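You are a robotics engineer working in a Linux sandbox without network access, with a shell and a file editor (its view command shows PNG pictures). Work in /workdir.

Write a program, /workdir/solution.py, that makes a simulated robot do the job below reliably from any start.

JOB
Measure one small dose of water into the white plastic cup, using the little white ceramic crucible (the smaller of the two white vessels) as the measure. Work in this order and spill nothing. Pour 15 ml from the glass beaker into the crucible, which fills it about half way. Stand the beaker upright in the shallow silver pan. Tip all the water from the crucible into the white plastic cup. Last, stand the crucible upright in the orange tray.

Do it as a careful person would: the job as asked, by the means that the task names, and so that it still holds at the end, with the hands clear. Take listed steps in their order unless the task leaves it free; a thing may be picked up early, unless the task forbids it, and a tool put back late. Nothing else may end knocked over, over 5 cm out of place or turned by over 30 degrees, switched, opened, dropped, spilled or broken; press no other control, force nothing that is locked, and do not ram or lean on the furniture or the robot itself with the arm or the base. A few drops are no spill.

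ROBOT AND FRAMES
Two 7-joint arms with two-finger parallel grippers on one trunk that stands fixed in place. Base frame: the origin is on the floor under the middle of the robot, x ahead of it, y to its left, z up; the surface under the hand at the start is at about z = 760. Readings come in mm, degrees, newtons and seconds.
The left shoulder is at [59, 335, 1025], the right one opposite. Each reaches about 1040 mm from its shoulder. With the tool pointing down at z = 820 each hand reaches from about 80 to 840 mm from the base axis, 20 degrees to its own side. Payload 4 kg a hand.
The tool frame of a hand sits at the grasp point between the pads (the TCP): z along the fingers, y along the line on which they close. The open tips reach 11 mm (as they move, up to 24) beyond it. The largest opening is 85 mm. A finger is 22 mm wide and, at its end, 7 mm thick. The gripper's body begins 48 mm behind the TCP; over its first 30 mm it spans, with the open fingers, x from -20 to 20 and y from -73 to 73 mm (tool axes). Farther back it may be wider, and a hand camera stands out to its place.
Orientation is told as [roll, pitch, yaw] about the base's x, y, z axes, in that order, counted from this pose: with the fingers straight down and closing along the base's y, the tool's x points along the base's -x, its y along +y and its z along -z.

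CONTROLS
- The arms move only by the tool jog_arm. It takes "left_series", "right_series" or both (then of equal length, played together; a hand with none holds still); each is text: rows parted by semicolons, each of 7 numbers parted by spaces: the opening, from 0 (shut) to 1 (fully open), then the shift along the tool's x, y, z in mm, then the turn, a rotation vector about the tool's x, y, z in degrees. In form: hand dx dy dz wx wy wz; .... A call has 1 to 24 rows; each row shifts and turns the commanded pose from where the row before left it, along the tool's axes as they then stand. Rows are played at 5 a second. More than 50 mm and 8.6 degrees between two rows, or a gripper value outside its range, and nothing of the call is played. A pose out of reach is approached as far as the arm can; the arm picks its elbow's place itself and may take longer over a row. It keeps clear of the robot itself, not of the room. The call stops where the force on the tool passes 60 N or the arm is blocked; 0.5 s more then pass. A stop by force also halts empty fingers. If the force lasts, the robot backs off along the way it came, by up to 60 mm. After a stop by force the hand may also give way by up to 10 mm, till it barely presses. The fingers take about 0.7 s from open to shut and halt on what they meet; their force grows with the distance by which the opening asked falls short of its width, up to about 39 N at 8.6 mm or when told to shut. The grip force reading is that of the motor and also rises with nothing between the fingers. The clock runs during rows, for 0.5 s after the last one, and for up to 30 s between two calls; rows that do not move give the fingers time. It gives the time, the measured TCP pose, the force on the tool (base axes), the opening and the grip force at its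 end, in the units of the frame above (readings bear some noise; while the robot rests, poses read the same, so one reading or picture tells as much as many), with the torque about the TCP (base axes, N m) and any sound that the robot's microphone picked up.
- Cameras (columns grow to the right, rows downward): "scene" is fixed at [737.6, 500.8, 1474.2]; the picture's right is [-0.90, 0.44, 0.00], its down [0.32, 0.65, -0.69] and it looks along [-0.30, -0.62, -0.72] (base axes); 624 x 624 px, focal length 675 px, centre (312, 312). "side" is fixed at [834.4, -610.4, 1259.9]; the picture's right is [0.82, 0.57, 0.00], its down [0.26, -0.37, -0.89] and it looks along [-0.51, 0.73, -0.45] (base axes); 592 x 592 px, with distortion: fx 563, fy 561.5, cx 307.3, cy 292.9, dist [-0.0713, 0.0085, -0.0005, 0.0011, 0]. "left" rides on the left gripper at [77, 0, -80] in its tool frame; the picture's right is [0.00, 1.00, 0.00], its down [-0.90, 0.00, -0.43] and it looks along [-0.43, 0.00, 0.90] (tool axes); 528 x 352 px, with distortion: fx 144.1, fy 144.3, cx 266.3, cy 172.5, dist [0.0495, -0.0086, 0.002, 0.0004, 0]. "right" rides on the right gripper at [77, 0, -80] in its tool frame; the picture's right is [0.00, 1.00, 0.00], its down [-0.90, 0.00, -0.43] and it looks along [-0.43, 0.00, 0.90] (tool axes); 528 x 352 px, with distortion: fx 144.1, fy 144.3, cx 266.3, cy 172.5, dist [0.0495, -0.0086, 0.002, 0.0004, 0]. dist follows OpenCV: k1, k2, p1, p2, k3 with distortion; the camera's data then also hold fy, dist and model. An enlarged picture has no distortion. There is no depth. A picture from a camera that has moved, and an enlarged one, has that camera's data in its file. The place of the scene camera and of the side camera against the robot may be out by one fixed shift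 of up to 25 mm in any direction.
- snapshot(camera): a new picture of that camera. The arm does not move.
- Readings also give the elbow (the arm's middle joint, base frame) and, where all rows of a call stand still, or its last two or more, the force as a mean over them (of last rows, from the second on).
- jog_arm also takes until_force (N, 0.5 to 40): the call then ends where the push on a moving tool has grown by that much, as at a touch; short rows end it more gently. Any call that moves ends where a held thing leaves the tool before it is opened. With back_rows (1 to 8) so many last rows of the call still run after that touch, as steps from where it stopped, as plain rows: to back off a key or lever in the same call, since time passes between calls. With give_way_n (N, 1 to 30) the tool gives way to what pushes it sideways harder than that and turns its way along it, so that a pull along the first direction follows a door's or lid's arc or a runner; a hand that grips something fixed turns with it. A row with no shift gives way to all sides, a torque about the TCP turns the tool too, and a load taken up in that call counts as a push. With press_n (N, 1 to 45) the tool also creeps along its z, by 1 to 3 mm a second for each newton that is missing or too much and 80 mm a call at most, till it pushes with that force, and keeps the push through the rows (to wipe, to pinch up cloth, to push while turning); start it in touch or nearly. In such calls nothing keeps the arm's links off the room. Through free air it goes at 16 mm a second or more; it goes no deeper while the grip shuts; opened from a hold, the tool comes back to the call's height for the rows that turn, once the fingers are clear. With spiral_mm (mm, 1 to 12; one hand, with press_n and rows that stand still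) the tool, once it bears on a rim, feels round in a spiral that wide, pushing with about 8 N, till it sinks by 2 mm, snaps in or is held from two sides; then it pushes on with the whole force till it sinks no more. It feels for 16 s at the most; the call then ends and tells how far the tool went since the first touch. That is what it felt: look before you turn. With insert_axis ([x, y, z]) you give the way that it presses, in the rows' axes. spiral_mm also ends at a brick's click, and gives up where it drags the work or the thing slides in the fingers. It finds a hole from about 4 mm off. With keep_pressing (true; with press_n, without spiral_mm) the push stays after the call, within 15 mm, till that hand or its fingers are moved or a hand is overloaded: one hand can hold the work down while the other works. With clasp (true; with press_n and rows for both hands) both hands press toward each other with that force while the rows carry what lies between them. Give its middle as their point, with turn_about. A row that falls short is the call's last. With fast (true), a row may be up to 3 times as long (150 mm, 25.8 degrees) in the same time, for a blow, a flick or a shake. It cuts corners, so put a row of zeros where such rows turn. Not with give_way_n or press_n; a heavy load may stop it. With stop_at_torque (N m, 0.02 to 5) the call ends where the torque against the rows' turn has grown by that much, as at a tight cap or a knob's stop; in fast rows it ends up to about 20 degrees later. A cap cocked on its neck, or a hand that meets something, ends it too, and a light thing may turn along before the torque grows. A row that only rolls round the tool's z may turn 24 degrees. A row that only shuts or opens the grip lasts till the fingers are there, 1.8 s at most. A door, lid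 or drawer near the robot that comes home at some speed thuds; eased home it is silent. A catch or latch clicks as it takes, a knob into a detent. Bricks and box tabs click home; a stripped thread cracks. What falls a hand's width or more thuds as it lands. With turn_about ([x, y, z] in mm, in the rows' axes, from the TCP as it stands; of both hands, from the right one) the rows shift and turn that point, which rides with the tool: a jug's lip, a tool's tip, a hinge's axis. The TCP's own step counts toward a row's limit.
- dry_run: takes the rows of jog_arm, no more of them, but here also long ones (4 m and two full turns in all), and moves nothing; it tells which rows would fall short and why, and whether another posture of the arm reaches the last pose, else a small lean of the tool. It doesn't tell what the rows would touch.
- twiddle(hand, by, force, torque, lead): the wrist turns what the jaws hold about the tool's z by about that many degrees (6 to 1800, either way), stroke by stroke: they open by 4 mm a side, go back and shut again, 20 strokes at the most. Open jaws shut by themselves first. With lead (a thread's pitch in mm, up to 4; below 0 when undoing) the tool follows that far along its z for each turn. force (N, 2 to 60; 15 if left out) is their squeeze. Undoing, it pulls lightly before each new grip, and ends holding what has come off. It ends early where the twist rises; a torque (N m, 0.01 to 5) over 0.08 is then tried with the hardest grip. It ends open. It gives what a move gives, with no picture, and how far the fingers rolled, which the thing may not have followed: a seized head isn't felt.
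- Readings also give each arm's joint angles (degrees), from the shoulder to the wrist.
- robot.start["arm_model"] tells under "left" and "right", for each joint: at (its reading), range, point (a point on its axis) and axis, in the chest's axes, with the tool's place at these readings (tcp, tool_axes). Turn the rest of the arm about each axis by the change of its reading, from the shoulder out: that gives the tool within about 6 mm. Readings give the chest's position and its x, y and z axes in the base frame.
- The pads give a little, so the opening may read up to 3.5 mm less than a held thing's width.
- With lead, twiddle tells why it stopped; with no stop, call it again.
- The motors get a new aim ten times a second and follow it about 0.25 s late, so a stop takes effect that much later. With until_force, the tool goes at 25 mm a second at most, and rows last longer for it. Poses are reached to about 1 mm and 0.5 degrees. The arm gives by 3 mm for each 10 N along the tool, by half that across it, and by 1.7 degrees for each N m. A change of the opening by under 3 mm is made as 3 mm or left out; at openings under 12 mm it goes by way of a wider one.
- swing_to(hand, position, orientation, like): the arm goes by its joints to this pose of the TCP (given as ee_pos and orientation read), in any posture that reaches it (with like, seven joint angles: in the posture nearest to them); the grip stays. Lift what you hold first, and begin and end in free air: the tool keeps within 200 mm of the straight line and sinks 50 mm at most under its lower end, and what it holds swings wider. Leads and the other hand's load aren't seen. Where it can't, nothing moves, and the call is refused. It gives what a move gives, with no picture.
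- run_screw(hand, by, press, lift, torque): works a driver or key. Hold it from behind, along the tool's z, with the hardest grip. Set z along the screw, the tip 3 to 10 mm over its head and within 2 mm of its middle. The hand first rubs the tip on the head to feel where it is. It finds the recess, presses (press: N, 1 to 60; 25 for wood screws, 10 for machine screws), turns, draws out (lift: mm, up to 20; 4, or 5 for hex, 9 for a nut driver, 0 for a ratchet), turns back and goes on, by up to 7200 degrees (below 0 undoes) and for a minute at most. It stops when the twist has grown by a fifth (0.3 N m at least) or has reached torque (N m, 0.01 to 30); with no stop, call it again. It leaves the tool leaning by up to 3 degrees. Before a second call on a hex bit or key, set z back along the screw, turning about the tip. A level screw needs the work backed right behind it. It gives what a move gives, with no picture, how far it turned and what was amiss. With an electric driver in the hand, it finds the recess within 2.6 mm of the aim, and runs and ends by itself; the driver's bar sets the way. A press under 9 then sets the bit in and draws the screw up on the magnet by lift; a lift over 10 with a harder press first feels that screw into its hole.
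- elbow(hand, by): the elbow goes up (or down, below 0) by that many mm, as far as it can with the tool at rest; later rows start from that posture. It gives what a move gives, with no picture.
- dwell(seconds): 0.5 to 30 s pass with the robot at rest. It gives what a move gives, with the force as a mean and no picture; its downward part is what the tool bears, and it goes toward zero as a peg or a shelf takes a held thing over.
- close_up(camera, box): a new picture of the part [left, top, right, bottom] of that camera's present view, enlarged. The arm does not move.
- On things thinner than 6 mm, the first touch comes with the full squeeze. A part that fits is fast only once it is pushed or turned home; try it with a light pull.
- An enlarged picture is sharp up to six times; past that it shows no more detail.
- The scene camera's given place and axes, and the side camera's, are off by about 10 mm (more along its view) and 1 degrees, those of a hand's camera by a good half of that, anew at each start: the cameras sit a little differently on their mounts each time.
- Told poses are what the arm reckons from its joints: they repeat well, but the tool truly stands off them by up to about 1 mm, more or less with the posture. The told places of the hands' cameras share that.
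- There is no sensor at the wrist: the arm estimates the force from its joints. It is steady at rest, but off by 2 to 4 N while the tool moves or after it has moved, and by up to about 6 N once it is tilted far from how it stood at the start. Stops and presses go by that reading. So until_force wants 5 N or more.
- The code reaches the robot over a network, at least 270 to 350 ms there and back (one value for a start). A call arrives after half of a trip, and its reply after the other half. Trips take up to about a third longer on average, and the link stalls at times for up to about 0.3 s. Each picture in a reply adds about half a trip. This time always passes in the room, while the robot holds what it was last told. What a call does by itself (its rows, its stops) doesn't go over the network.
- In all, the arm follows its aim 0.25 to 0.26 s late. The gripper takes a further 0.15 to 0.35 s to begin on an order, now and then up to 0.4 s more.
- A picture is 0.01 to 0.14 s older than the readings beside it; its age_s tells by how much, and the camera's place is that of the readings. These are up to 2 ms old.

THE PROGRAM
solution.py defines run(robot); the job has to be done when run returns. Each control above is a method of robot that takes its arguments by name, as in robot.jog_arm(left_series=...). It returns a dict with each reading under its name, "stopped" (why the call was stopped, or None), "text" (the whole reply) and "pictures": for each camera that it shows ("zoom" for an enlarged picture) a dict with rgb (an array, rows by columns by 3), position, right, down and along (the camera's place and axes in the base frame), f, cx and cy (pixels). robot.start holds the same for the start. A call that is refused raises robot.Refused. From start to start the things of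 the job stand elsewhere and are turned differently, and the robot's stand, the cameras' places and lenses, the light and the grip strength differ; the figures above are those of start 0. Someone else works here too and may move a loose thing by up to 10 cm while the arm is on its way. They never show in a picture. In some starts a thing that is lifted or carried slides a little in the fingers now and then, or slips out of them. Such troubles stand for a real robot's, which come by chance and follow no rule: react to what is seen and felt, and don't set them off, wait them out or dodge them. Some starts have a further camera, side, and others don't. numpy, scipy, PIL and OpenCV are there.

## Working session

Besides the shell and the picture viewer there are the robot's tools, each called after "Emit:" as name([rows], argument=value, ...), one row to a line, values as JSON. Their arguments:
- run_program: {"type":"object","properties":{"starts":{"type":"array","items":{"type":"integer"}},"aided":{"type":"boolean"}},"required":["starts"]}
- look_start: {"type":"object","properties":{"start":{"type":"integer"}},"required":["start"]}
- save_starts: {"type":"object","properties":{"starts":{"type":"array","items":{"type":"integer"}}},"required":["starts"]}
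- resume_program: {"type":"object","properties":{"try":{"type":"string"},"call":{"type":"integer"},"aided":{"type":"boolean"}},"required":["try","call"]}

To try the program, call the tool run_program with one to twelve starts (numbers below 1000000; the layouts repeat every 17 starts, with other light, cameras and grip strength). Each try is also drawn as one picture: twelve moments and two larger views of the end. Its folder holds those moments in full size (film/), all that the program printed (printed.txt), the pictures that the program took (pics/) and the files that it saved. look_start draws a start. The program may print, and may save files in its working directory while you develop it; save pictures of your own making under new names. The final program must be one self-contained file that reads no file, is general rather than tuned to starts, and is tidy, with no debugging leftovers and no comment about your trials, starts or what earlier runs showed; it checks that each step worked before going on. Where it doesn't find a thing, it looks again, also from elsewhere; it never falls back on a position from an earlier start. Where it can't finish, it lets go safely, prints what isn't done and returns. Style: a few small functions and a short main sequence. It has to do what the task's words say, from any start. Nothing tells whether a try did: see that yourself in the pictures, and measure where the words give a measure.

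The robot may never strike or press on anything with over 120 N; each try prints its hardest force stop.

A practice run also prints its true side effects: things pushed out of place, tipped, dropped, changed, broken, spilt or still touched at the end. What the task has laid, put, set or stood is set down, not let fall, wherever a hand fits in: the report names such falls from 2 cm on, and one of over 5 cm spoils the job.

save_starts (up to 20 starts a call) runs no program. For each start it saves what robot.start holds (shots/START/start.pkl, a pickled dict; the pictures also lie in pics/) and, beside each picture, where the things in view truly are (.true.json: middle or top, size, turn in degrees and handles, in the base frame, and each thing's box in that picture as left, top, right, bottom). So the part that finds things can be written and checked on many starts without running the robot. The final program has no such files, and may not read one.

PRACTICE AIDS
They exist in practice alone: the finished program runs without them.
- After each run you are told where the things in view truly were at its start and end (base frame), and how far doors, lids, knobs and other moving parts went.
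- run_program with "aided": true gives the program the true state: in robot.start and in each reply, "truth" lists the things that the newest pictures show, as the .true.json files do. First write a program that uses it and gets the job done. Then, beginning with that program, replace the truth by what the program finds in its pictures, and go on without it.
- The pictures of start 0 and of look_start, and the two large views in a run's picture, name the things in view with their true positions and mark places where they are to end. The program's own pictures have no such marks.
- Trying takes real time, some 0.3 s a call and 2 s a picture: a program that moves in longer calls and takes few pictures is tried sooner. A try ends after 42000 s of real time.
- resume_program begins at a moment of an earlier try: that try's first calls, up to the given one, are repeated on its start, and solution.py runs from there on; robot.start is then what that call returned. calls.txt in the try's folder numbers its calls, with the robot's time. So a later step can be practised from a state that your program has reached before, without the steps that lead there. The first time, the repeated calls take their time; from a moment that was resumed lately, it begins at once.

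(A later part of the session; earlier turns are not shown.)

View /tmp/a.png

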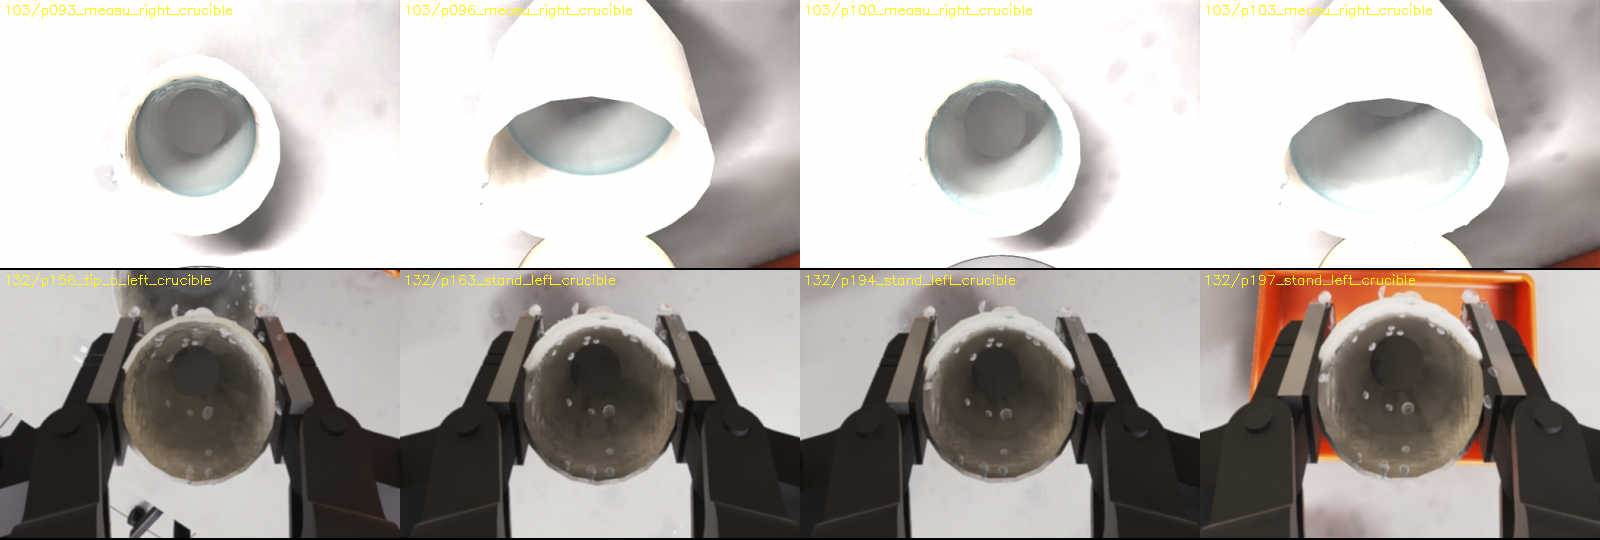

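```bash
cd /workdir; cat solution.py; ls dev dev/parts; wc -l dev/parts/*; cat dev/parts/10_base.py dev/parts/20_arm.py
```

```text
import sys; sys.path.insert(0,'/workdir/dev')
from harness import run
dev:
E.pkl
G.pkl
__pycache__
bench.py
build.sh
cal1.py
coarse.py
coarse2.py
collect.py
d2.py
data.py
diag.py
ed1.py
ed2.py
ed3.py
ed4.py
ed5.py
ed6.py
ed7.py
ed8.py
ed9.py
geo.py
harness.py
ik.py
inh.py
inh2.py
lvl.py
lvl2.py
lvl3.py
lvl4.py
lvl5.py
lvl6.py
lvl7.py
lvl8.py
null1.py
null2.py
ov.py
ov2.py
ov3.py
parts
parts_020
piv.py
piv2.py
piv3.py
plan2.py
plandiag.py
plandiag2.py
plantest.py
pourx.py
pourx2.py
prof.py
prof2.py
prof3.py
prof4.py
pt2.py
queue.txt
results.txt
ring2.py
room.py
show.py
sol.py
spout.py
stub_harness.py
sub.py
tray.py
tray2.py
tri.py
tw.py
vis.py
vis2.py
vis3.py
vis4.py
vis5.py
vis6.py
x.py

dev/parts:
10_base.py
20_arm.py
30_vision.py
40_plan.py
50_look.py
60_job.py
  188 dev/parts/10_base.py
  173 dev/parts/20_arm.py
  168 dev/parts/30_vision.py
  163 dev/parts/40_plan.py
  131 dev/parts/50_look.py
  234 dev/parts/60_job.py
 1057 total
"""Measure 15 ml of water into the plastic cup, with the crucible as the measure.

Units are mm, ml and degrees. A pose is [x, y, z, heading, lean]: the hand's camera is on the
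side of the compass heading, and the fingers lean that way from straight down. A vessel is held
with its pouring side toward the camera, so lessening the lean tips it.
"""
from contextlib import suppress
from dataclasses import dataclass, field, replace
from itertools import product
from typing import Callable

import cv2
import numpy as np
from scipy.optimize import least_squares
from scipy.signal import fftconvolve
from scipy.spatial.transform import Rotation

DOSE = 15.0
CRUCIBLE_VOLUME = 26.3
TABLE = 760.0
UP = np.array([0.0, 0.0, 1.0])
ALOFT = 910.0           # height at which the fingers, and what they hold, pass over everything
CARRIED = -1.0          # in place of a height: that at which the held vessel is carried, all the way there
REST = np.array([330, 420, 1000, 0, 0])     # of the left hand; the right hand's poses are mirrored
REST_JOINTS = [-25, 0, -5, 115, 0, 64, 19]
READY = np.array([400, 150, ALOFT, -45, 5])
WORK_AREA = (300, -370), (870, 380)
TOUR = np.array([[490, 130, ALOFT, 0, 30], [390, 140, ALOFT, -85, 15], [380, 140, 950, -165, 0]])
ANGLES = np.arange(0, 360, 3.0)
AROUND = np.stack([np.cos(np.radians(ANGLES)), np.sin(np.radians(ANGLES)), 0 * ANGLES], 1)
FAINT = 0.012           # change of log brightness, per cell of a grid, that begins to count as an edge
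SURE = 0.25             # the score from which a rim counts as found
FAR = 3000.0
KEYBOARD_EDGE, KEYBOARD_TOP = -315.0, 790.0
KEEP_OUT = np.array([   # boxes as two corners, with room for where the robot stands
    [[-FAR, -FAR, 0], [FAR, FAR, TABLE - 8]],       # desk
    [[860, -FAR, 0], [FAR, FAR, FAR]],              # wall
    [[485, -540, 1280], [FAR, 170, FAR]],           # wall cabinet
    [[730, -FAR, 0], [FAR, -365, 1095]],            # monitor
    [[430, -FAR, 0], [FAR, KEYBOARD_EDGE, KEYBOARD_TOP]],
    [[250, 690, 0], [FAR, FAR, 1250]],              # instruments on the bench
    [[-FAR, -FAR, 0], [160, FAR, 880]],             # the robot's beam
    [[-60, -50, 0], [50, 50, FAR]]])                # the robot's mast


class Trouble(Exception):
    """A step did not work."""


class Moved(Trouble):
    """The thing that the arm was heading for is not where it was last seen."""


class Slipped(Trouble):
    """The vessel does not sit well in the hand."""


@dataclass(eq=False)
class Thing:
    """An open vessel: its shape, and what was last seen of it."""
    name: str
    radius: float = 0.0         # of the rim's middle line, or of the tray's corners
    height: float = 0.0
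    wall: float = 0.0           # width of the rim
    floor: float = 0.0          # height of the surface inside
    spout: float = 0.0          # how far it juts out
    half: tuple = (0.0, 0.0)    # half lengths of the straight sides
    bore: float = 0.0           # inner radius at the rim
    taper: float = 0.0          # how much that shrinks with each mm of depth
    hold: float = 0.0           # how far below the rim the fingers take it
    lift: float = 0.0           # how high over the bare desk it is carried
    others: list = field(default_factory=list)
    xy: np.ndarray = None
    foot: float = 0.0           # height of what it stands on
    heading: float = 0.0        # of the spout or of the long side
    spout_votes: np.ndarray = 0
    depths: list = field(default_factory=list)      # readings of how far its water lies below the rim

    @property
    def top(self):
        return np.r_[self.xy, TABLE + self.foot + self.height]

    @property
    def gape(self):
        """How far the fingers open to take it or to let it go."""
        return min(85, 2 * self.radius + 17)

    @property
    def depth(self):
        """How far its water lies below the rim; over half full until that has been seen."""
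        return np.median(self.depths or 0.42 * self.height)

    @property
    def brim(self):
        """The tilt at which the water reaches the lip."""
        return np.degrees(np.arctan2(self.depth, self.radius + self.spout))

    def room(self, depth):
        """The volume from the rim down to this depth."""
        narrow = self.bore - self.taper * depth
        return np.pi * depth * (self.bore ** 2 + self.bore * narrow + narrow ** 2) / 3000

    def outline(self, angles, spout_at):
        """The rim's radius at these angles; plain if it is not known where the spout is."""
        return self.radius + (0 * angles if spout_at is None else
                              self.spout * np.exp(-(wrap(angles - spout_at) / 13) ** 2))

    def outside(self, points):
        """How far outside the rim the points lie, seen from above."""
        offset = points - self.top
        x, y = (abs(offset @ flat(self.heading + turn)) - half for turn, half in zip((0, 90), self.half))
        return np.hypot(np.maximum(x, 0), np.maximum(y, 0)) + np.minimum(np.maximum(x, y), 0) - self.radius

    def distance(self, points):
        """From the points to the wall."""
        return np.hypot(np.maximum(abs(self.outside(points)) - self.wall / 2, 0),
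                        np.maximum(points[..., 2] - self.top[2], 0))


@dataclass
class Grip:
    """How a vessel sits in the hand."""
    thing: Thing
    lean: float                 # the hand's lean at which the vessel is upright
    rim: np.ndarray             # the middle of its rim, in tool axes
    twist: float = 0.0          # how far its spout is turned away from the heading

    @property
    def up(self):
        """The vessel's axis, in tool axes."""
        return tool_axes(np.array([0, self.lean]))[2]

    def pose(self, rim, heading, tilt=0.0):
        """The pose that puts the middle of the rim at this point."""
        turn = np.array([heading, self.lean - tilt])
        return np.r_[rim - tool_axes(turn) @ self.rim, turn]

    def above(self, xy, height, heading):
        """The pose that holds the vessel upright with its foot this high over the table."""
        return self.pose(np.r_[xy, TABLE + height + self.thing.height], heading)

    def carried(self, poses):
        """The poses at the vessel's carrying height, which rises in ramps over whatever stands near."""
        vessel, foot = self.thing, TABLE + self.thing.lift
        tops = [(other.top[2], other.outside(poses[..., :3])) for other in vessel.others]
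        for top, distance in [*tops, (KEYBOARD_TOP, poses[..., 1] - KEYBOARD_EDGE)]:
            foot = np.maximum(foot, top + 22 - 2.5 * np.maximum(distance - vessel.radius - 13, 0))
        return at_height(poses, foot + vessel.height - self.rim @ self.up)


def flat(heading):
    angle = np.radians(heading)
    return np.stack([np.cos(angle), np.sin(angle), 0 * angle], -1)


def bearing(vector):
    return np.degrees(np.arctan2(vector[1], vector[0]))


def wrap(angle):
    return (angle + 180) % 360 - 180


def cos_sin(angle):
    return np.cos(np.radians(angle)), np.sin(np.radians(angle))


def tool_axes(pose):
    """The tool's axes, as columns, for poses that end in heading and lean."""
    ahead, (cos, sin) = flat(pose[..., -2]), cos_sin(pose[..., -1:])
    x, z = cos * ahead + sin * UP, sin * ahead - cos * UP
    return np.stack([x, np.cross(z, x), z], -1)


def backed_off(pose, distance):
    return pose - np.r_[tool_axes(pose)[:, 2] * distance, 0, 0]


def at_height(pose, z):
    return np.where(np.arange(5) == 2, np.expand_dims(z, -1), pose)


def stations(begin, end, spacing, grip):
    """Poses along the way from one pose to another, about so far apart."""
    settle = grip.carried if np.all(end[..., 2] == CARRIED) else np.array
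    return settle(np.linspace(begin, end, int(np.max(abs(settle(end) - begin) / spacing)) + 2))


class Arm:
    """One arm: its readings, its moves, and a model to rehearse them on."""

    def __init__(self, robot, side, things):
        self.robot, self.side, self.things, self.reading = robot, side, things, robot.start
        self.model = {key: np.array(value) for key, value in robot.start["arm_model"][side].items()}
        self.chest = np.array(robot.start["chest position"])
        self.mirror = np.array([1, 1, 1, 1, 1] if side == "left" else [1, -1, 1, -1, 1])
        self.heading = -180.0 * self.mirror[3]
        self.opening, self.grip = 1.0, None
        self.lens = robot.start["pictures"][side]
        self.mount = self.axes.T @ (self.lens["position"] - self.position)
        self.mount_axes = self.axes.T @ np.stack([self.lens[k] for k in ("right", "down", "along")], 1)
        self.mount_error = np.zeros(6)
        bench = [[170, bench_edge(View(robot.start["pictures"]["left"])), 0], [FAR, FAR, 905]]
        other_arm = np.sort([[-FAR, -200, 0], [340, -FAR, FAR]] * self.mirror[:3], 0)
        self.keep_out = np.array([*KEEP_OUT, bench, other_arm])

    def read(self, name):
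        return np.array(self.reading[f"{self.side}_{name}"])

    @property
    def position(self):
        return self.read("ee_pos")

    @property
    def axes(self):
        turn = Rotation.from_euler("xyz", self.read("orientation"), degrees=True)
        return turn.as_matrix() * [-1, 1, -1]

    @property
    def pose(self):
        x, y, z = self.axes.T
        heading = self.heading + wrap(bearing(y) + 90 - self.heading)
        return np.r_[self.position, heading, np.degrees(np.arctan2(x[2], -z[2]))]

    def play(self, poses, **options):
        """One row for each pose, in one call. Tells whether the last pose was reached."""
        position, axes, rows = self.position, self.axes, []
        for pose in poses:
            turn = Rotation.from_matrix(axes.T @ tool_axes(pose)).as_rotvec(degrees=True)
            rows.append(" ".join(f"{v:.3f}" for v in [self.opening, *(pose[:3] - position) @ axes, *turn]))
            position, axes = pose[:3], tool_axes(pose)
        self.reading = self.robot.jog_arm(**{f"{self.side}_series": ";".join(rows)}, **options)
        self.heading = min((pose[3] for pose in poses), key=lambda h: abs(wrap(h - self.pose[3])))
        if self.grip and "left the tool" in str(self.reading["stopped"]):
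            raise Slipped(f"the {self.grip.thing.name} has left the hand")
        return not self.reading["stopped"] and np.abs(self.pose - poses[-1]).max() < 4

    def glide(self, *poses, mm=None, degrees=None, **options):
        """Passes through the poses, easing in and out, at most so far in a row."""
        mm, degrees = mm or (22 if self.grip else 40), degrees or (6 if self.grip else 8)
        path = np.array([self.pose, *poses])
        steps = np.diff(path, axis=0)
        rows = np.maximum(np.linalg.norm(steps[:, :3], axis=1) / mm, np.linalg.norm(steps[:, 3:], axis=1) / degrees)
        marks = np.r_[0, np.cumsum(rows + 1e-6)]
        calls = int(marks[-1] // 14.5) + 1
        ease = np.linspace(0, 1, int(1.5 * marks[-1] / calls) + 3)[1:]
        for call in range(calls):
            times = (call + ease ** 2 * (3 - 2 * ease)) * marks[-1] / calls
            if not self.play(np.stack([np.interp(times, marks, column) for column in path.T], 1), **options):
                return False
        return True

    def go(self, *poses, **options):
        """Goes to each pose in turn."""
        for pose in poses:
            if not any(self.glide(*stations(self.pose, pose, 5, self.grip), **options) for _ in range(2)):
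                raise Trouble(f"the {self.side} arm did not get to {np.round(pose)}")

    def set_fingers(self, width):
        self.opening = min(1.0, width / 85)
        self.reading = self.robot.jog_arm(**{f"{self.side}_series": f"{self.opening:.3f} 0 0 0 0 0 0;" * 3
                                             + f"{self.opening:.3f} 0 0 0 0 0 0"})

    def swing(self, *postures):
        """Goes through these joint angles while the hand stays."""
        position, orientation = self.position.tolist(), self.read("orientation").tolist()
        for joints in postures:
            self.reading = self.robot.swing_to(hand=self.side, position=position, orientation=orientation,
                                               like=np.ravel(joints).tolist())

    def snapshot(self):
        return View(self.robot.snapshot(camera=self.side)["pictures"][self.side], self.mount_error)

    def close_up(self, centre, radius, axes=np.eye(3)):
        """An enlarged view of a disc in the plane of the axes; None if that is out of sight."""
        lens = dict(self.lens, position=self.position + self.axes @ self.mount)
        lens["right"], lens["down"], lens["along"] = (self.axes @ self.mount_axes).T
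        pixels = View(lens, self.mount_error).pixels(centre + radius * AROUND @ axes.T)
        size = np.array(lens["rgb"].shape[1::-1])
        low, high = np.clip([pixels.min(0), pixels.max(0)], 0, size).astype(int)
        if np.any(high - low < 0.6 * np.ptp(pixels, axis=0)) or np.any(high - low < 12):
            return None
        reply = self.robot.close_up(camera=self.side, box=[*low.tolist(), *high.tolist()])
        return View(reply["pictures"]["zoom"], self.mount_error)

    def chain(self, joints):
        """For rows of joint angles: TCP, tool axes, and a point on and direction of each joint."""
        turn, shift, points, axes = np.eye(3)[None], self.chest[None], [], []
        for point, axis, angle in zip(self.model["point"], self.model["axis"], (joints - self.model["at"]).T):
            cos, sin = cos_sin(angle[:, None, None])
            spin = cos * np.eye(3) + sin * np.cross(np.eye(3), axis) + (1 - cos) * np.outer(axis, axis)
            joint = turn @ point + shift
            turn = turn @ spin
            shift = joint - turn @ point
            points.append(turn @ point + shift)
            axes.append(turn @ axis)
        return (turn @ self.model["tcp"] + shift, turn @ self.model["tool_axes"].T,
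                np.stack(points, 1), np.stack(axes, 1))

    def follow(self, joints, poses, swivel=0.0):
        """The least change of the joints toward the poses that also swivels the elbow by so much."""
        tcp, tool, points, axes = self.chain(joints)
        jacobian = np.concatenate([np.cross(axes, tcp[:, None] - points) / 300, axes], 2)
        turn = np.cross(tool, tool_axes(poses), axis=1).sum(2) / 2
        miss = np.c_[(poses[:, :3] - tcp) / 300, turn]
        across = jacobian.transpose(0, 2, 1)
        inverse = np.linalg.solve(across @ jacobian + 1e-4 * np.eye(6), across)
        change = np.degrees(np.einsum("nkj,nk->nj", inverse, miss))
        if np.any(swivel):
            idle = np.linalg.svd(across)[2][:, -1]
            line = points[:, 5] - points[:, 1]
            rate = np.einsum("nj,njk,nk->n", idle[:, :3], axes[:, :3], line) / np.linalg.norm(line, axis=1)
            change += idle * (swivel * rate / (rate ** 2 + 0.01))[:, None]
        return joints + np.clip(change, -30, 30)

    def swivelled(self, joints, poses, angles):
        """The postures on the way as the elbow swivels round the line from shoulder to wrist."""
        for _ in range(int(np.abs(angles).max() // 10)):
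            step = np.clip(angles, -10, 10)
            joints, angles = self.follow(self.follow(joints, poses, step), poses), angles - step
            yield joints

    def leeway(self, joints, poses, things, width, load):
        """Roughly in mm, how far each posture is from a collision, a joint's limit or falling short."""
        tcp, tool, points, _ = self.chain(joints)
        hand = np.array([[x, y * side, z, radius] for side in (-1, 1) for x, y, z, radius in (
            (0, width / 2 + 3, 8, 9), (0, width / 2 + 7, -15, 13), (0, width / 4 + 28, -55, 24), (68, 22, -165, 30))]
            + [[0, 0, z, 45] for z in (-100, -165, -235)] + [[-48, 0, -110, 28], [*self.mount - [0, 0, 10], 26]])
        hand_points = tcp[:, None] + hand[:, :3] @ tool.transpose(0, 2, 1)
        share = np.array([0, 0.25, 0.5, 0.75, 1])[:, None]
        links = np.concatenate([points[:, 3:4] * (1 - share) + points[:, 5:6] * share,
                                points[:, 3:4] * 0.7 + points[:, 1:2] * 0.3], 1)
        body, radii = np.concatenate([hand_points, links], 1), np.r_[hand[:, 3], [52] * 6]
        gaps = [np.linalg.norm(np.maximum(low - body, 0) + np.maximum(body - high, 0), axis=2) - radii
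                for low, high in self.keep_out]
        gaps += [thing.distance(hand_points) - hand[:, 3] for thing in things]
        if load:
            spots, radius, obstacles = load
            gaps += [thing.distance(tcp[:, None] + spots @ tool.transpose(0, 2, 1)) - radius for thing in obstacles]
        low, high = self.model["range"].T
        gaps += [1.5 * (np.minimum(joints - low, high - joints) - 3), 0.7 * (joints[:, 3:4] - 18)]
        return np.concatenate(gaps, 1).min(1) - 5 * np.maximum(np.linalg.norm(poses[:, :3] - tcp, axis=1) - 4, 0)

    def rehearse(self, joints, swivels, paths, grip, load):
        """Simulates paths, each after a swivel of the elbow: end pose and joints, least leeway, effort."""
        poses, least, effort = paths[:, 0], np.inf, np.abs(swivels) * 2
        things, width = (grip.thing.others, grip.thing.gape) if grip else (self.things, 85)
        for joints in self.swivelled(joints, poses, swivels):
            pass
        for end in paths.transpose(1, 0, 2)[1:]:
            way, carried = stations(poses, end, [45, 45, 25, 18, 10], grip), end[0, 2] == CARRIED
            for last, poses in zip(way, way[1:]):
                before, joints = joints, self.follow(self.follow(joints, poses), poses)
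                effort = effort + np.abs(joints - before).max(1)
                if carried:     # the longer and the higher, the more a slip would harm
                    foot = poses[:, 2] - TABLE - grip.thing.height + grip.thing.hold
                    effort += np.linalg.norm(poses - last, axis=1) * np.minimum(foot, 60) / 40
                least = np.minimum(least, self.leeway(joints, poses, things, width, None if carried else load))
        return poses, joints, least, effort
```

```bash
cd /workdir; cat dev/parts/30_vision.py dev/parts/40_plan.py
```

```text
class View:
    """A picture and its camera, with the camera's known mounting error taken out."""

    def __init__(self, picture, error=np.zeros(6)):
        axes = np.stack([picture[key] for key in ("right", "down", "along")], 1)
        self.position = picture["position"] + axes @ error[:3]
        self.axes = axes @ Rotation.from_rotvec(error[3:], degrees=True).as_matrix()
        self.picture = picture

    @property
    def gain(self):
        """The factor by which scores make up for the edges that are lost in glare."""
        return 1 / (1 - 0.4 * np.mean(self.picture["rgb"].min(2) > 250))

    def pixels(self, points):
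        lens, local = self.picture, (points - self.position) @ self.axes
        x, y = np.moveaxis(local[..., :2] / np.maximum(local[..., 2:], 1), -1, 0)
        k1, k2, p1, p2 = lens.get("dist", np.zeros(4))[:4]
        square = np.minimum(x * x + y * y, 4)
        scale = 1 + k1 * square + k2 * square ** 2
        x, y = (x * scale + 2 * p1 * x * y + p2 * (square + 2 * x * x),
                y * scale + 2 * p2 * x * y + p1 * (square + 2 * y * y))
        return np.stack([lens["cx"] + lens["f"] * x, lens["cy"] + lens.get("fy", lens["f"]) * y], -1)

    def colours(self, points, blur=0.6):
        """The logarithm of red, green and blue at a grid of points; NaN outside the picture."""
        image = cv2.GaussianBlur(np.log(self.picture["rgb"].astype("f4") + 20), (0, 0), blur)
        return cv2.remap(image, self.pixels(points).astype("f4"), None, cv2.INTER_LINEAR, borderValue=[np.nan] * 3)

    def onto(self, points, z):
        """Where the rays through the points meet the height z."""
        rays = points - self.position
        return self.position + rays * (z - self.position[2]) / rays[..., 2:]


def grid(low, high, cell, z):
    x, y = np.meshgrid(np.arange(low[0], high[0], cell), np.arange(low[1], high[1], cell))
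    return np.stack([x, y, np.full_like(x, z)], -1, dtype=float)


def disc(size):
    return cv2.getStructuringElement(cv2.MORPH_ELLIPSE, (size, size))


def bench_edge(view):
    """The y at which the dark bench on the left begins."""
    points = grid((330, 330), (470, 430), 2, 900)
    grey = np.nan_to_num(np.median(view.colours(points).mean(2), 1))
    return points[np.argmax(grey[:-4] - grey[4:]) + 2, 0, 1]


def edge_ways(view, points):
    """For a grid of points, the direction of the edge there as a doubled angle; long where it is sharp."""
    grey = view.colours(points).mean(2)
    slope = np.nan_to_num(cv2.Sobel(grey, -1, 1, 0) + 1j * cv2.Sobel(grey, -1, 0, 1)) / 8
    ways = slope ** 2 / (cv2.GaussianBlur(abs(slope) ** 2, (0, 0), 3) + FAINT ** 2)
    return ways / np.maximum(abs(ways), 1.5)


def rim_scores(view, thing, points, sizes=(1,), spout_at=None):
    """For each size and each point of a flat grid, how well sharp edges follow the thing's rim round it."""
    cell, ways = np.linalg.norm(points[0, 1] - points[0, 0]), edge_ways(view, points)
    reach = int((max(sizes) * thing.radius + thing.spout + thing.wall) / cell) + 8
    y, x = np.mgrid[-reach:reach + 1, -reach:reach + 1] * cell
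    angles = np.arctan2(-y, -x)
    for size in sizes:
        aside = np.hypot(x, y) - size * thing.outline(np.degrees(angles), spout_at)
        ring = np.exp(-((abs(aside) - thing.wall / 2) / cell) ** 2)
        beyond = np.exp(-(((aside - thing.wall / 2) / cell - 4) / 1.5) ** 2)
        kernel = ring / ring.sum() - 0.6 * beyond / beyond.sum()    # a ring with another round it is no rim
        yield fftconvolve(ways, kernel * np.exp(-2j * angles), "same").real


def orange(colours):
    red, green, blue = np.moveaxis(np.nan_to_num(colours), -1, 0)
    return (red - blue > 0.8) & (red - green > 0.25) & (green - blue > 0.15)


def presence(view, thing, points, cell):
    """For each point of a flat grid, how much it looks like the middle of the thing's top."""
    if thing.name == "tray":
        return cv2.GaussianBlur(orange(view.colours(points)).astype(float), (0, 0), 30 / cell)
    return next(rim_scores(view, thing, points))


def spot_rim(view, thing, centre, reach, slack, axes, spout_at):
    """The middle of the likeliest rim parallel to the plane of the axes, and its score."""
    cell, slack = thing.radius / 70, slack / np.linalg.norm(centre - view.position)
    half = np.full(2, thing.radius * (1.15 + slack) + reach)
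    local, sizes = grid(-half, half, cell, 0), np.linspace(1 - slack, 1 + slack, int(slack * 140) + 2)
    scores = np.array([*rim_scores(view, thing, centre + local @ axes.T, sizes, spout_at)])
    scores *= view.gain * (np.linalg.norm(local, axis=2) < reach)
    size, row, column = np.unravel_index(scores.argmax(), scores.shape)
    return view.position + (centre + axes @ local[row, column] - view.position) / sizes[size], scores.max()


def trace_rim(view, centre, spokes, radii, wall):
    """Points along the middle of a rim that lies close to these radii, and how clear each is."""
    step = 0.125
    radii = radii[:, None] + np.arange(-20, 21) * step
    colours = view.colours(centre + radii[..., None] * spokes[:, None], blur=1.0)
    edges = np.nan_to_num(np.linalg.norm(np.gradient(colours, axis=1), axis=2))
    edges /= edges.max(1, keepdims=True) + 0.01
    both = sum(np.roll(edges, side * round(wall / 2 / step), axis=1) for side in (-1, 1))[:, 14:-14]
    found = np.average(radii[:, 14:-14], 1, (both - both.min(1, keepdims=True)) ** 2 + 1e-9)
    return centre + found[:, None] * spokes, np.ptp(both, axis=1)


def fit_rim(view, thing, centre, reach, slack, axes=np.eye(3), spout_at=None):
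    """The middle of the thing's rim near the centre, and a score up to 1.

    The rim may lie aside by the reach, and nearer or farther by the slack.
    """
    def misses(middle):
        rays = points - view.position
        met = view.position + rays * ((middle - view.position) @ axes[:, 2] / (rays @ axes[:, 2]))[:, None]
        return (np.linalg.norm(met - middle, axis=1) - radii) * clear

    radii = thing.outline(ANGLES, spout_at)
    centre, score = spot_rim(view, thing, centre, reach, slack, axes, spout_at)
    for _ in range(2):
        points, clear = trace_rim(view, centre, AROUND @ axes.T, radii, thing.wall)
        centre = least_squares(misses, centre, loss="cauchy", f_scale=0.15).x
    return centre, score


def fit_tray(view, tray):
    """The middle of the tray's rim, its heading, and a score up to 1 for its size."""
    points = grid(tray.xy - 130, tray.xy + 130, 1, tray.top[2])
    rim, floor = (orange(view.colours(points - depth * UP)).astype("u1") for depth in (0, tray.height - 2))
    covered = cv2.morphologyEx(rim & floor, cv2.MORPH_CLOSE, disc(25)) > 0      # across the shaded wall
    if not covered.any():
        return tray.top, tray.heading, 0.0
    patches = cv2.connectedComponents(covered.astype("u1"))[1]
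    footprint = points[patches == np.bincount(patches[covered]).argmax()]
    middle, sides, angle = cv2.minAreaRect(footprint[:, :2].astype("f4"))
    misfit = np.abs(np.sort(sides) - 2 * np.sort(tray.half) - 2 * tray.radius).max()
    return np.r_[middle, tray.top[2]], angle + 90 * (sides[1] > sides[0]), 1 - misfit / 15


def spout_scores(view, thing, rim, axes=np.eye(3)):
    """For each of the ANGLES, how well the rim slants there as on the two flanks of a spout."""
    angles, radii = np.mgrid[0:360:0.5, thing.radius - 4:thing.radius + 8:0.3]
    slant = edge_ways(view, rim + radii[..., None] * flat(angles) @ axes.T).imag
    outline = thing.outline(angles, 0)
    flanks = -np.gradient(outline, axis=0) * np.exp(-((radii - outline) / thing.wall) ** 2)
    return np.array([np.sum(slant * np.roll(flanks, int(2 * at), 0)) for at in ANGLES]) / abs(flanks).sum()


def water_depth(vessel, view, rim, axes=np.eye(3)):
    """How far below the rim the water crosses the vessel's axis, and how clear its edge is.

    Water is bluer than the wall beside it, and in the shade of the crucible also brighter.
    """
    depths = vessel.height * np.arange(0.1, 0.8, 0.002)[:, None, None]
    spokes = AROUND @ axes.T
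    spokes -= axes[:, 2] * spokes[:, 2:] / axes[2, 2]
    inside, outside = (rim - depths * axes[:, 2] + (vessel.bore - vessel.taper * depths + side) * spokes
                       for side in (-0.4, 0.4))
    step = view.colours(inside, blur=1.0) - view.colours(outside, blur=1.0)
    signs = step[..., 2] - step[..., 0]
    if vessel.name == "crucible":
        hidden = np.linalg.norm(view.onto(outside, rim[2]) - rim, axis=2) > vessel.bore
        signs += np.where(hidden, np.nan, 0.2 * np.maximum(step[..., 2], 0))
    scores = np.nansum(np.clip(signs, -0.15, 0.15), 1) / (np.isfinite(signs).sum(1) + 10)
    return depths.flat[scores.argmax()], view.gain * scores.max()


@dataclass
class Step:
    """A step of the job: the ways in which the arm could do it, and what to do along the chosen one."""
    paths: Callable
    target: object
    action: Callable = None
    words: str = ""
    tried: list = field(default_factory=list)

    def options(self, pose, grip):
        """Each path, its grip and its drawback, which grows if it has been tried time and again."""
        for path, then, drawback in self.paths(self.target, pose, grip):
            tries = sum(np.all(abs(path[2] - earlier)[3:] < [20, 5]) for earlier in self.tried)
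            yield np.array([pose, *path]), then, drawback + max(tries - 1, 0) / 2


@dataclass
class Course:
    """A rehearsed way through one or more steps."""
    pose: np.ndarray
    joints: np.ndarray
    grip: Grip
    cost: float = 0.0
    leeway: float = np.inf
    legs: list = field(default_factory=list)        # (swivel of the elbow, path, grip) for each step


def headings(pose, step=15):
    """Headings that the wrist may be able to turn to."""
    return pose[3] + np.arange(-270, 271, step)


def between(pose, end, share):
    """A waypoint in front of the wall cabinet, with a share of the turn done."""
    x, y = (pose[:2] + end[:2]) / 2
    return np.r_[min(x, 390), np.clip(y, -220, 220), ALOFT, pose[3:] + share * (end - pose)[3:]]


def short_of(grip, target, heading):
    """The pose aloft from which the target shows beyond the fingers and what they hold."""
    lean = grip.lean if grip else 30
    return np.r_[target.xy - (60 + 1.5 * lean) * flat(heading)[:2], ALOFT, heading, lean]


def tilts(vessel):
    """Those on the way to pouring: carried, waiting, and on to the steepest."""
    steep = (vessel.brim, vessel.brim + 12) if vessel.spout else (50, 80, 110)
    return max(vessel.brim - 20, 0), max(vessel.brim - 9, 0), *steep


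def tilted(grip, target, heading, tilt):
    """The pose that has the held vessel's lip over the target, as low as is safe."""
    vessel, (cos, sin) = grip.thing, cos_sin(tilt)
    reach = vessel.radius + vessel.wall / 2 + vessel.spout
    if vessel.spout:
        height = max(3 + vessel.height * cos - vessel.spout * sin, target.height + 12) + 1.5 * max(0, 38 - tilt)
        aside = -flat(heading) - vessel.radius * np.radians(grip.twist) * flat(heading + 90)
    else:
        height = target.height + max(5 + vessel.height * cos - 8 * sin, 10)
        aside = 5 * flat(heading)       # so that what clings to the outside also drips into the target
    lip = np.r_[target.xy, TABLE + height] + aside
    return grip.pose(lip - reach * (cos * flat(heading) - sin * UP), heading, tilt)


def free_paths(end, pose, grip):
    """To a pose, with whatever is held kept upright."""
    end = np.r_[end[:4], grip.lean] if grip else end
    for share in (0.1, 0.5, 0.9):
        yield [between(pose, end, share), end], grip, abs(share - 0.5) / 100


def look_paths(thing, pose, grip):
    """To where the thing is in view."""
    for heading in headings(pose, 30):
        yield from free_paths(short_of(grip, thing, heading), pose, grip)


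def grasp_paths(vessel, pose, _):
    """Over the vessel, down beside it, and in along the fingers."""
    turns = vessel.heading + np.array([-360, 0, 360]) if vessel.spout else headings(pose, 20)
    leans = (30, 40, 20, 10, 0) if vessel.spout else (45, 35, 55)
    for heading, lean, share in product(turns, leans, (0.2, 0.8)):
        grip = Grip(vessel, lean, vessel.hold * tool_axes(np.array([0, lean]))[2])
        held = grip.above(vessel.xy, vessel.foot, heading)
        near = backed_off(held, 75)
        over = at_height(near, ALOFT)
        if abs(heading - pose[3]) < 330:
            yield [between(pose, over, share), over, near, held], grip, abs(lean - leans[0]) / 100


def pour_paths(target, pose, grip):
    """Across upright, round to a heading while beginning to tip, down, over, and back."""
    for heading, swing in product(headings(pose), (-70, 0, 70)):
        curve = [tilted(grip, target, heading, tilt) for tilt in tilts(grip.thing)]
        way = at_height(np.array([pose, short_of(grip, target, heading + swing), curve[0]]), CARRIED)
        yield [*way, *curve, curve[0], way[2]], grip, abs(swing) / 1000


def place_paths(target, pose, grip):
    """Upright, across to where the target is in view, over it, down, and out."""
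    for heading, swing in product(headings(pose), (-70, 0, 70)):
        upright, down = np.r_[pose[:3], pose[3] + swing, grip.lean], grip.above(target.xy, target.floor, heading)
        way, out = at_height(np.array([upright, short_of(grip, target, heading), down]), CARRIED), backed_off(down, 75)
        yield [*way, down, out, at_height(out, ALOFT)], grip, abs(swing) / 1000


def rehearse_step(arm, courses, step):
    """Extends each course by each path. Keeps the best few for each way of holding the vessel."""
    swivels = (0, -20, 20) if courses[0].grip else (0, -20, 20, -40, 40, -70, 70)
    trials = [(course, swivel, *option) for course in courses
              for option in step.options(course.pose, course.grip) for swivel in swivels]
    before, swivels, paths, grips, drawbacks = zip(*trials)
    load = None
    if courses[0].grip:
        vessel = grips[0].thing
        spots = [grip.rim - np.linspace(0.2, 0.85, 3)[:, None] * vessel.height * grip.up for grip in grips]
        load = np.array(spots), vessel.radius + 4, [thing for thing in vessel.others if thing is not step.target]
    poses, joints, leeway, effort = arm.rehearse(
        np.array([course.joints for course in before]), np.array(swivels), np.array(paths), grips[0], load)
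    costs = np.exp(-np.maximum(leeway, -5) / 12) + np.maximum(-leeway, 0) / 2 + effort / 2500 + drawbacks
    longer = [Course(poses[i], joints[i], grips[i], course.cost + costs[i], min(course.leeway, leeway[i]),
                     course.legs + [(swivels[i], paths[i][1:], grips[i])]) for i, course in enumerate(before)]
    kept = {}
    for course in sorted(longer, key=lambda course: course.cost):
        kind = kept.setdefault(course.grip and course.grip.lean, [])
        if len(kind) < 3 and all(abs(course.pose[3] - other.pose[3]) > 40 for other in kind):
            kind.append(course)
    best = sorted((course for kind in kept.values() for course in kind), key=lambda course: course.cost)
    return [course for course in best if course.cost < best[0].cost + 3][:8]


def best_course(arm, steps):
    """The safest way through the steps from where the arm is."""
    courses = [Course(arm.pose, arm.read("joint angles"), arm.grip)]
    for step in steps:
        courses = rehearse_step(arm, courses, step)
    return courses[0]


def begin(arm, steps):
    """Readies the elbow for the first of the steps. Gives its path and the grip."""
    course = best_course(arm, steps)
    if course.leeway < -10:
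        raise Trouble(f"the {arm.side} arm has no clear way")
    swivel, path, grip = course.legs[0]
    arm.swing(*arm.swivelled(arm.read("joint angles")[None], arm.pose[None], np.array([swivel])))
    return path, grip


def travel(arm, end):
    """Goes to a pose, or to where a thing is in view."""
    step = Step(look_paths, end) if isinstance(end, Thing) else Step(free_paths, end * arm.mirror)
    arm.go(*begin(arm, [step])[0])


def park(arm):
    """Takes the arm out of the way, and unwinds its joints."""
    travel(arm, REST)
    if np.abs(arm.read("joint angles") - REST_JOINTS).max() > 20:
        with suppress(arm.robot.Refused):
            arm.swing(REST_JOINTS)
```

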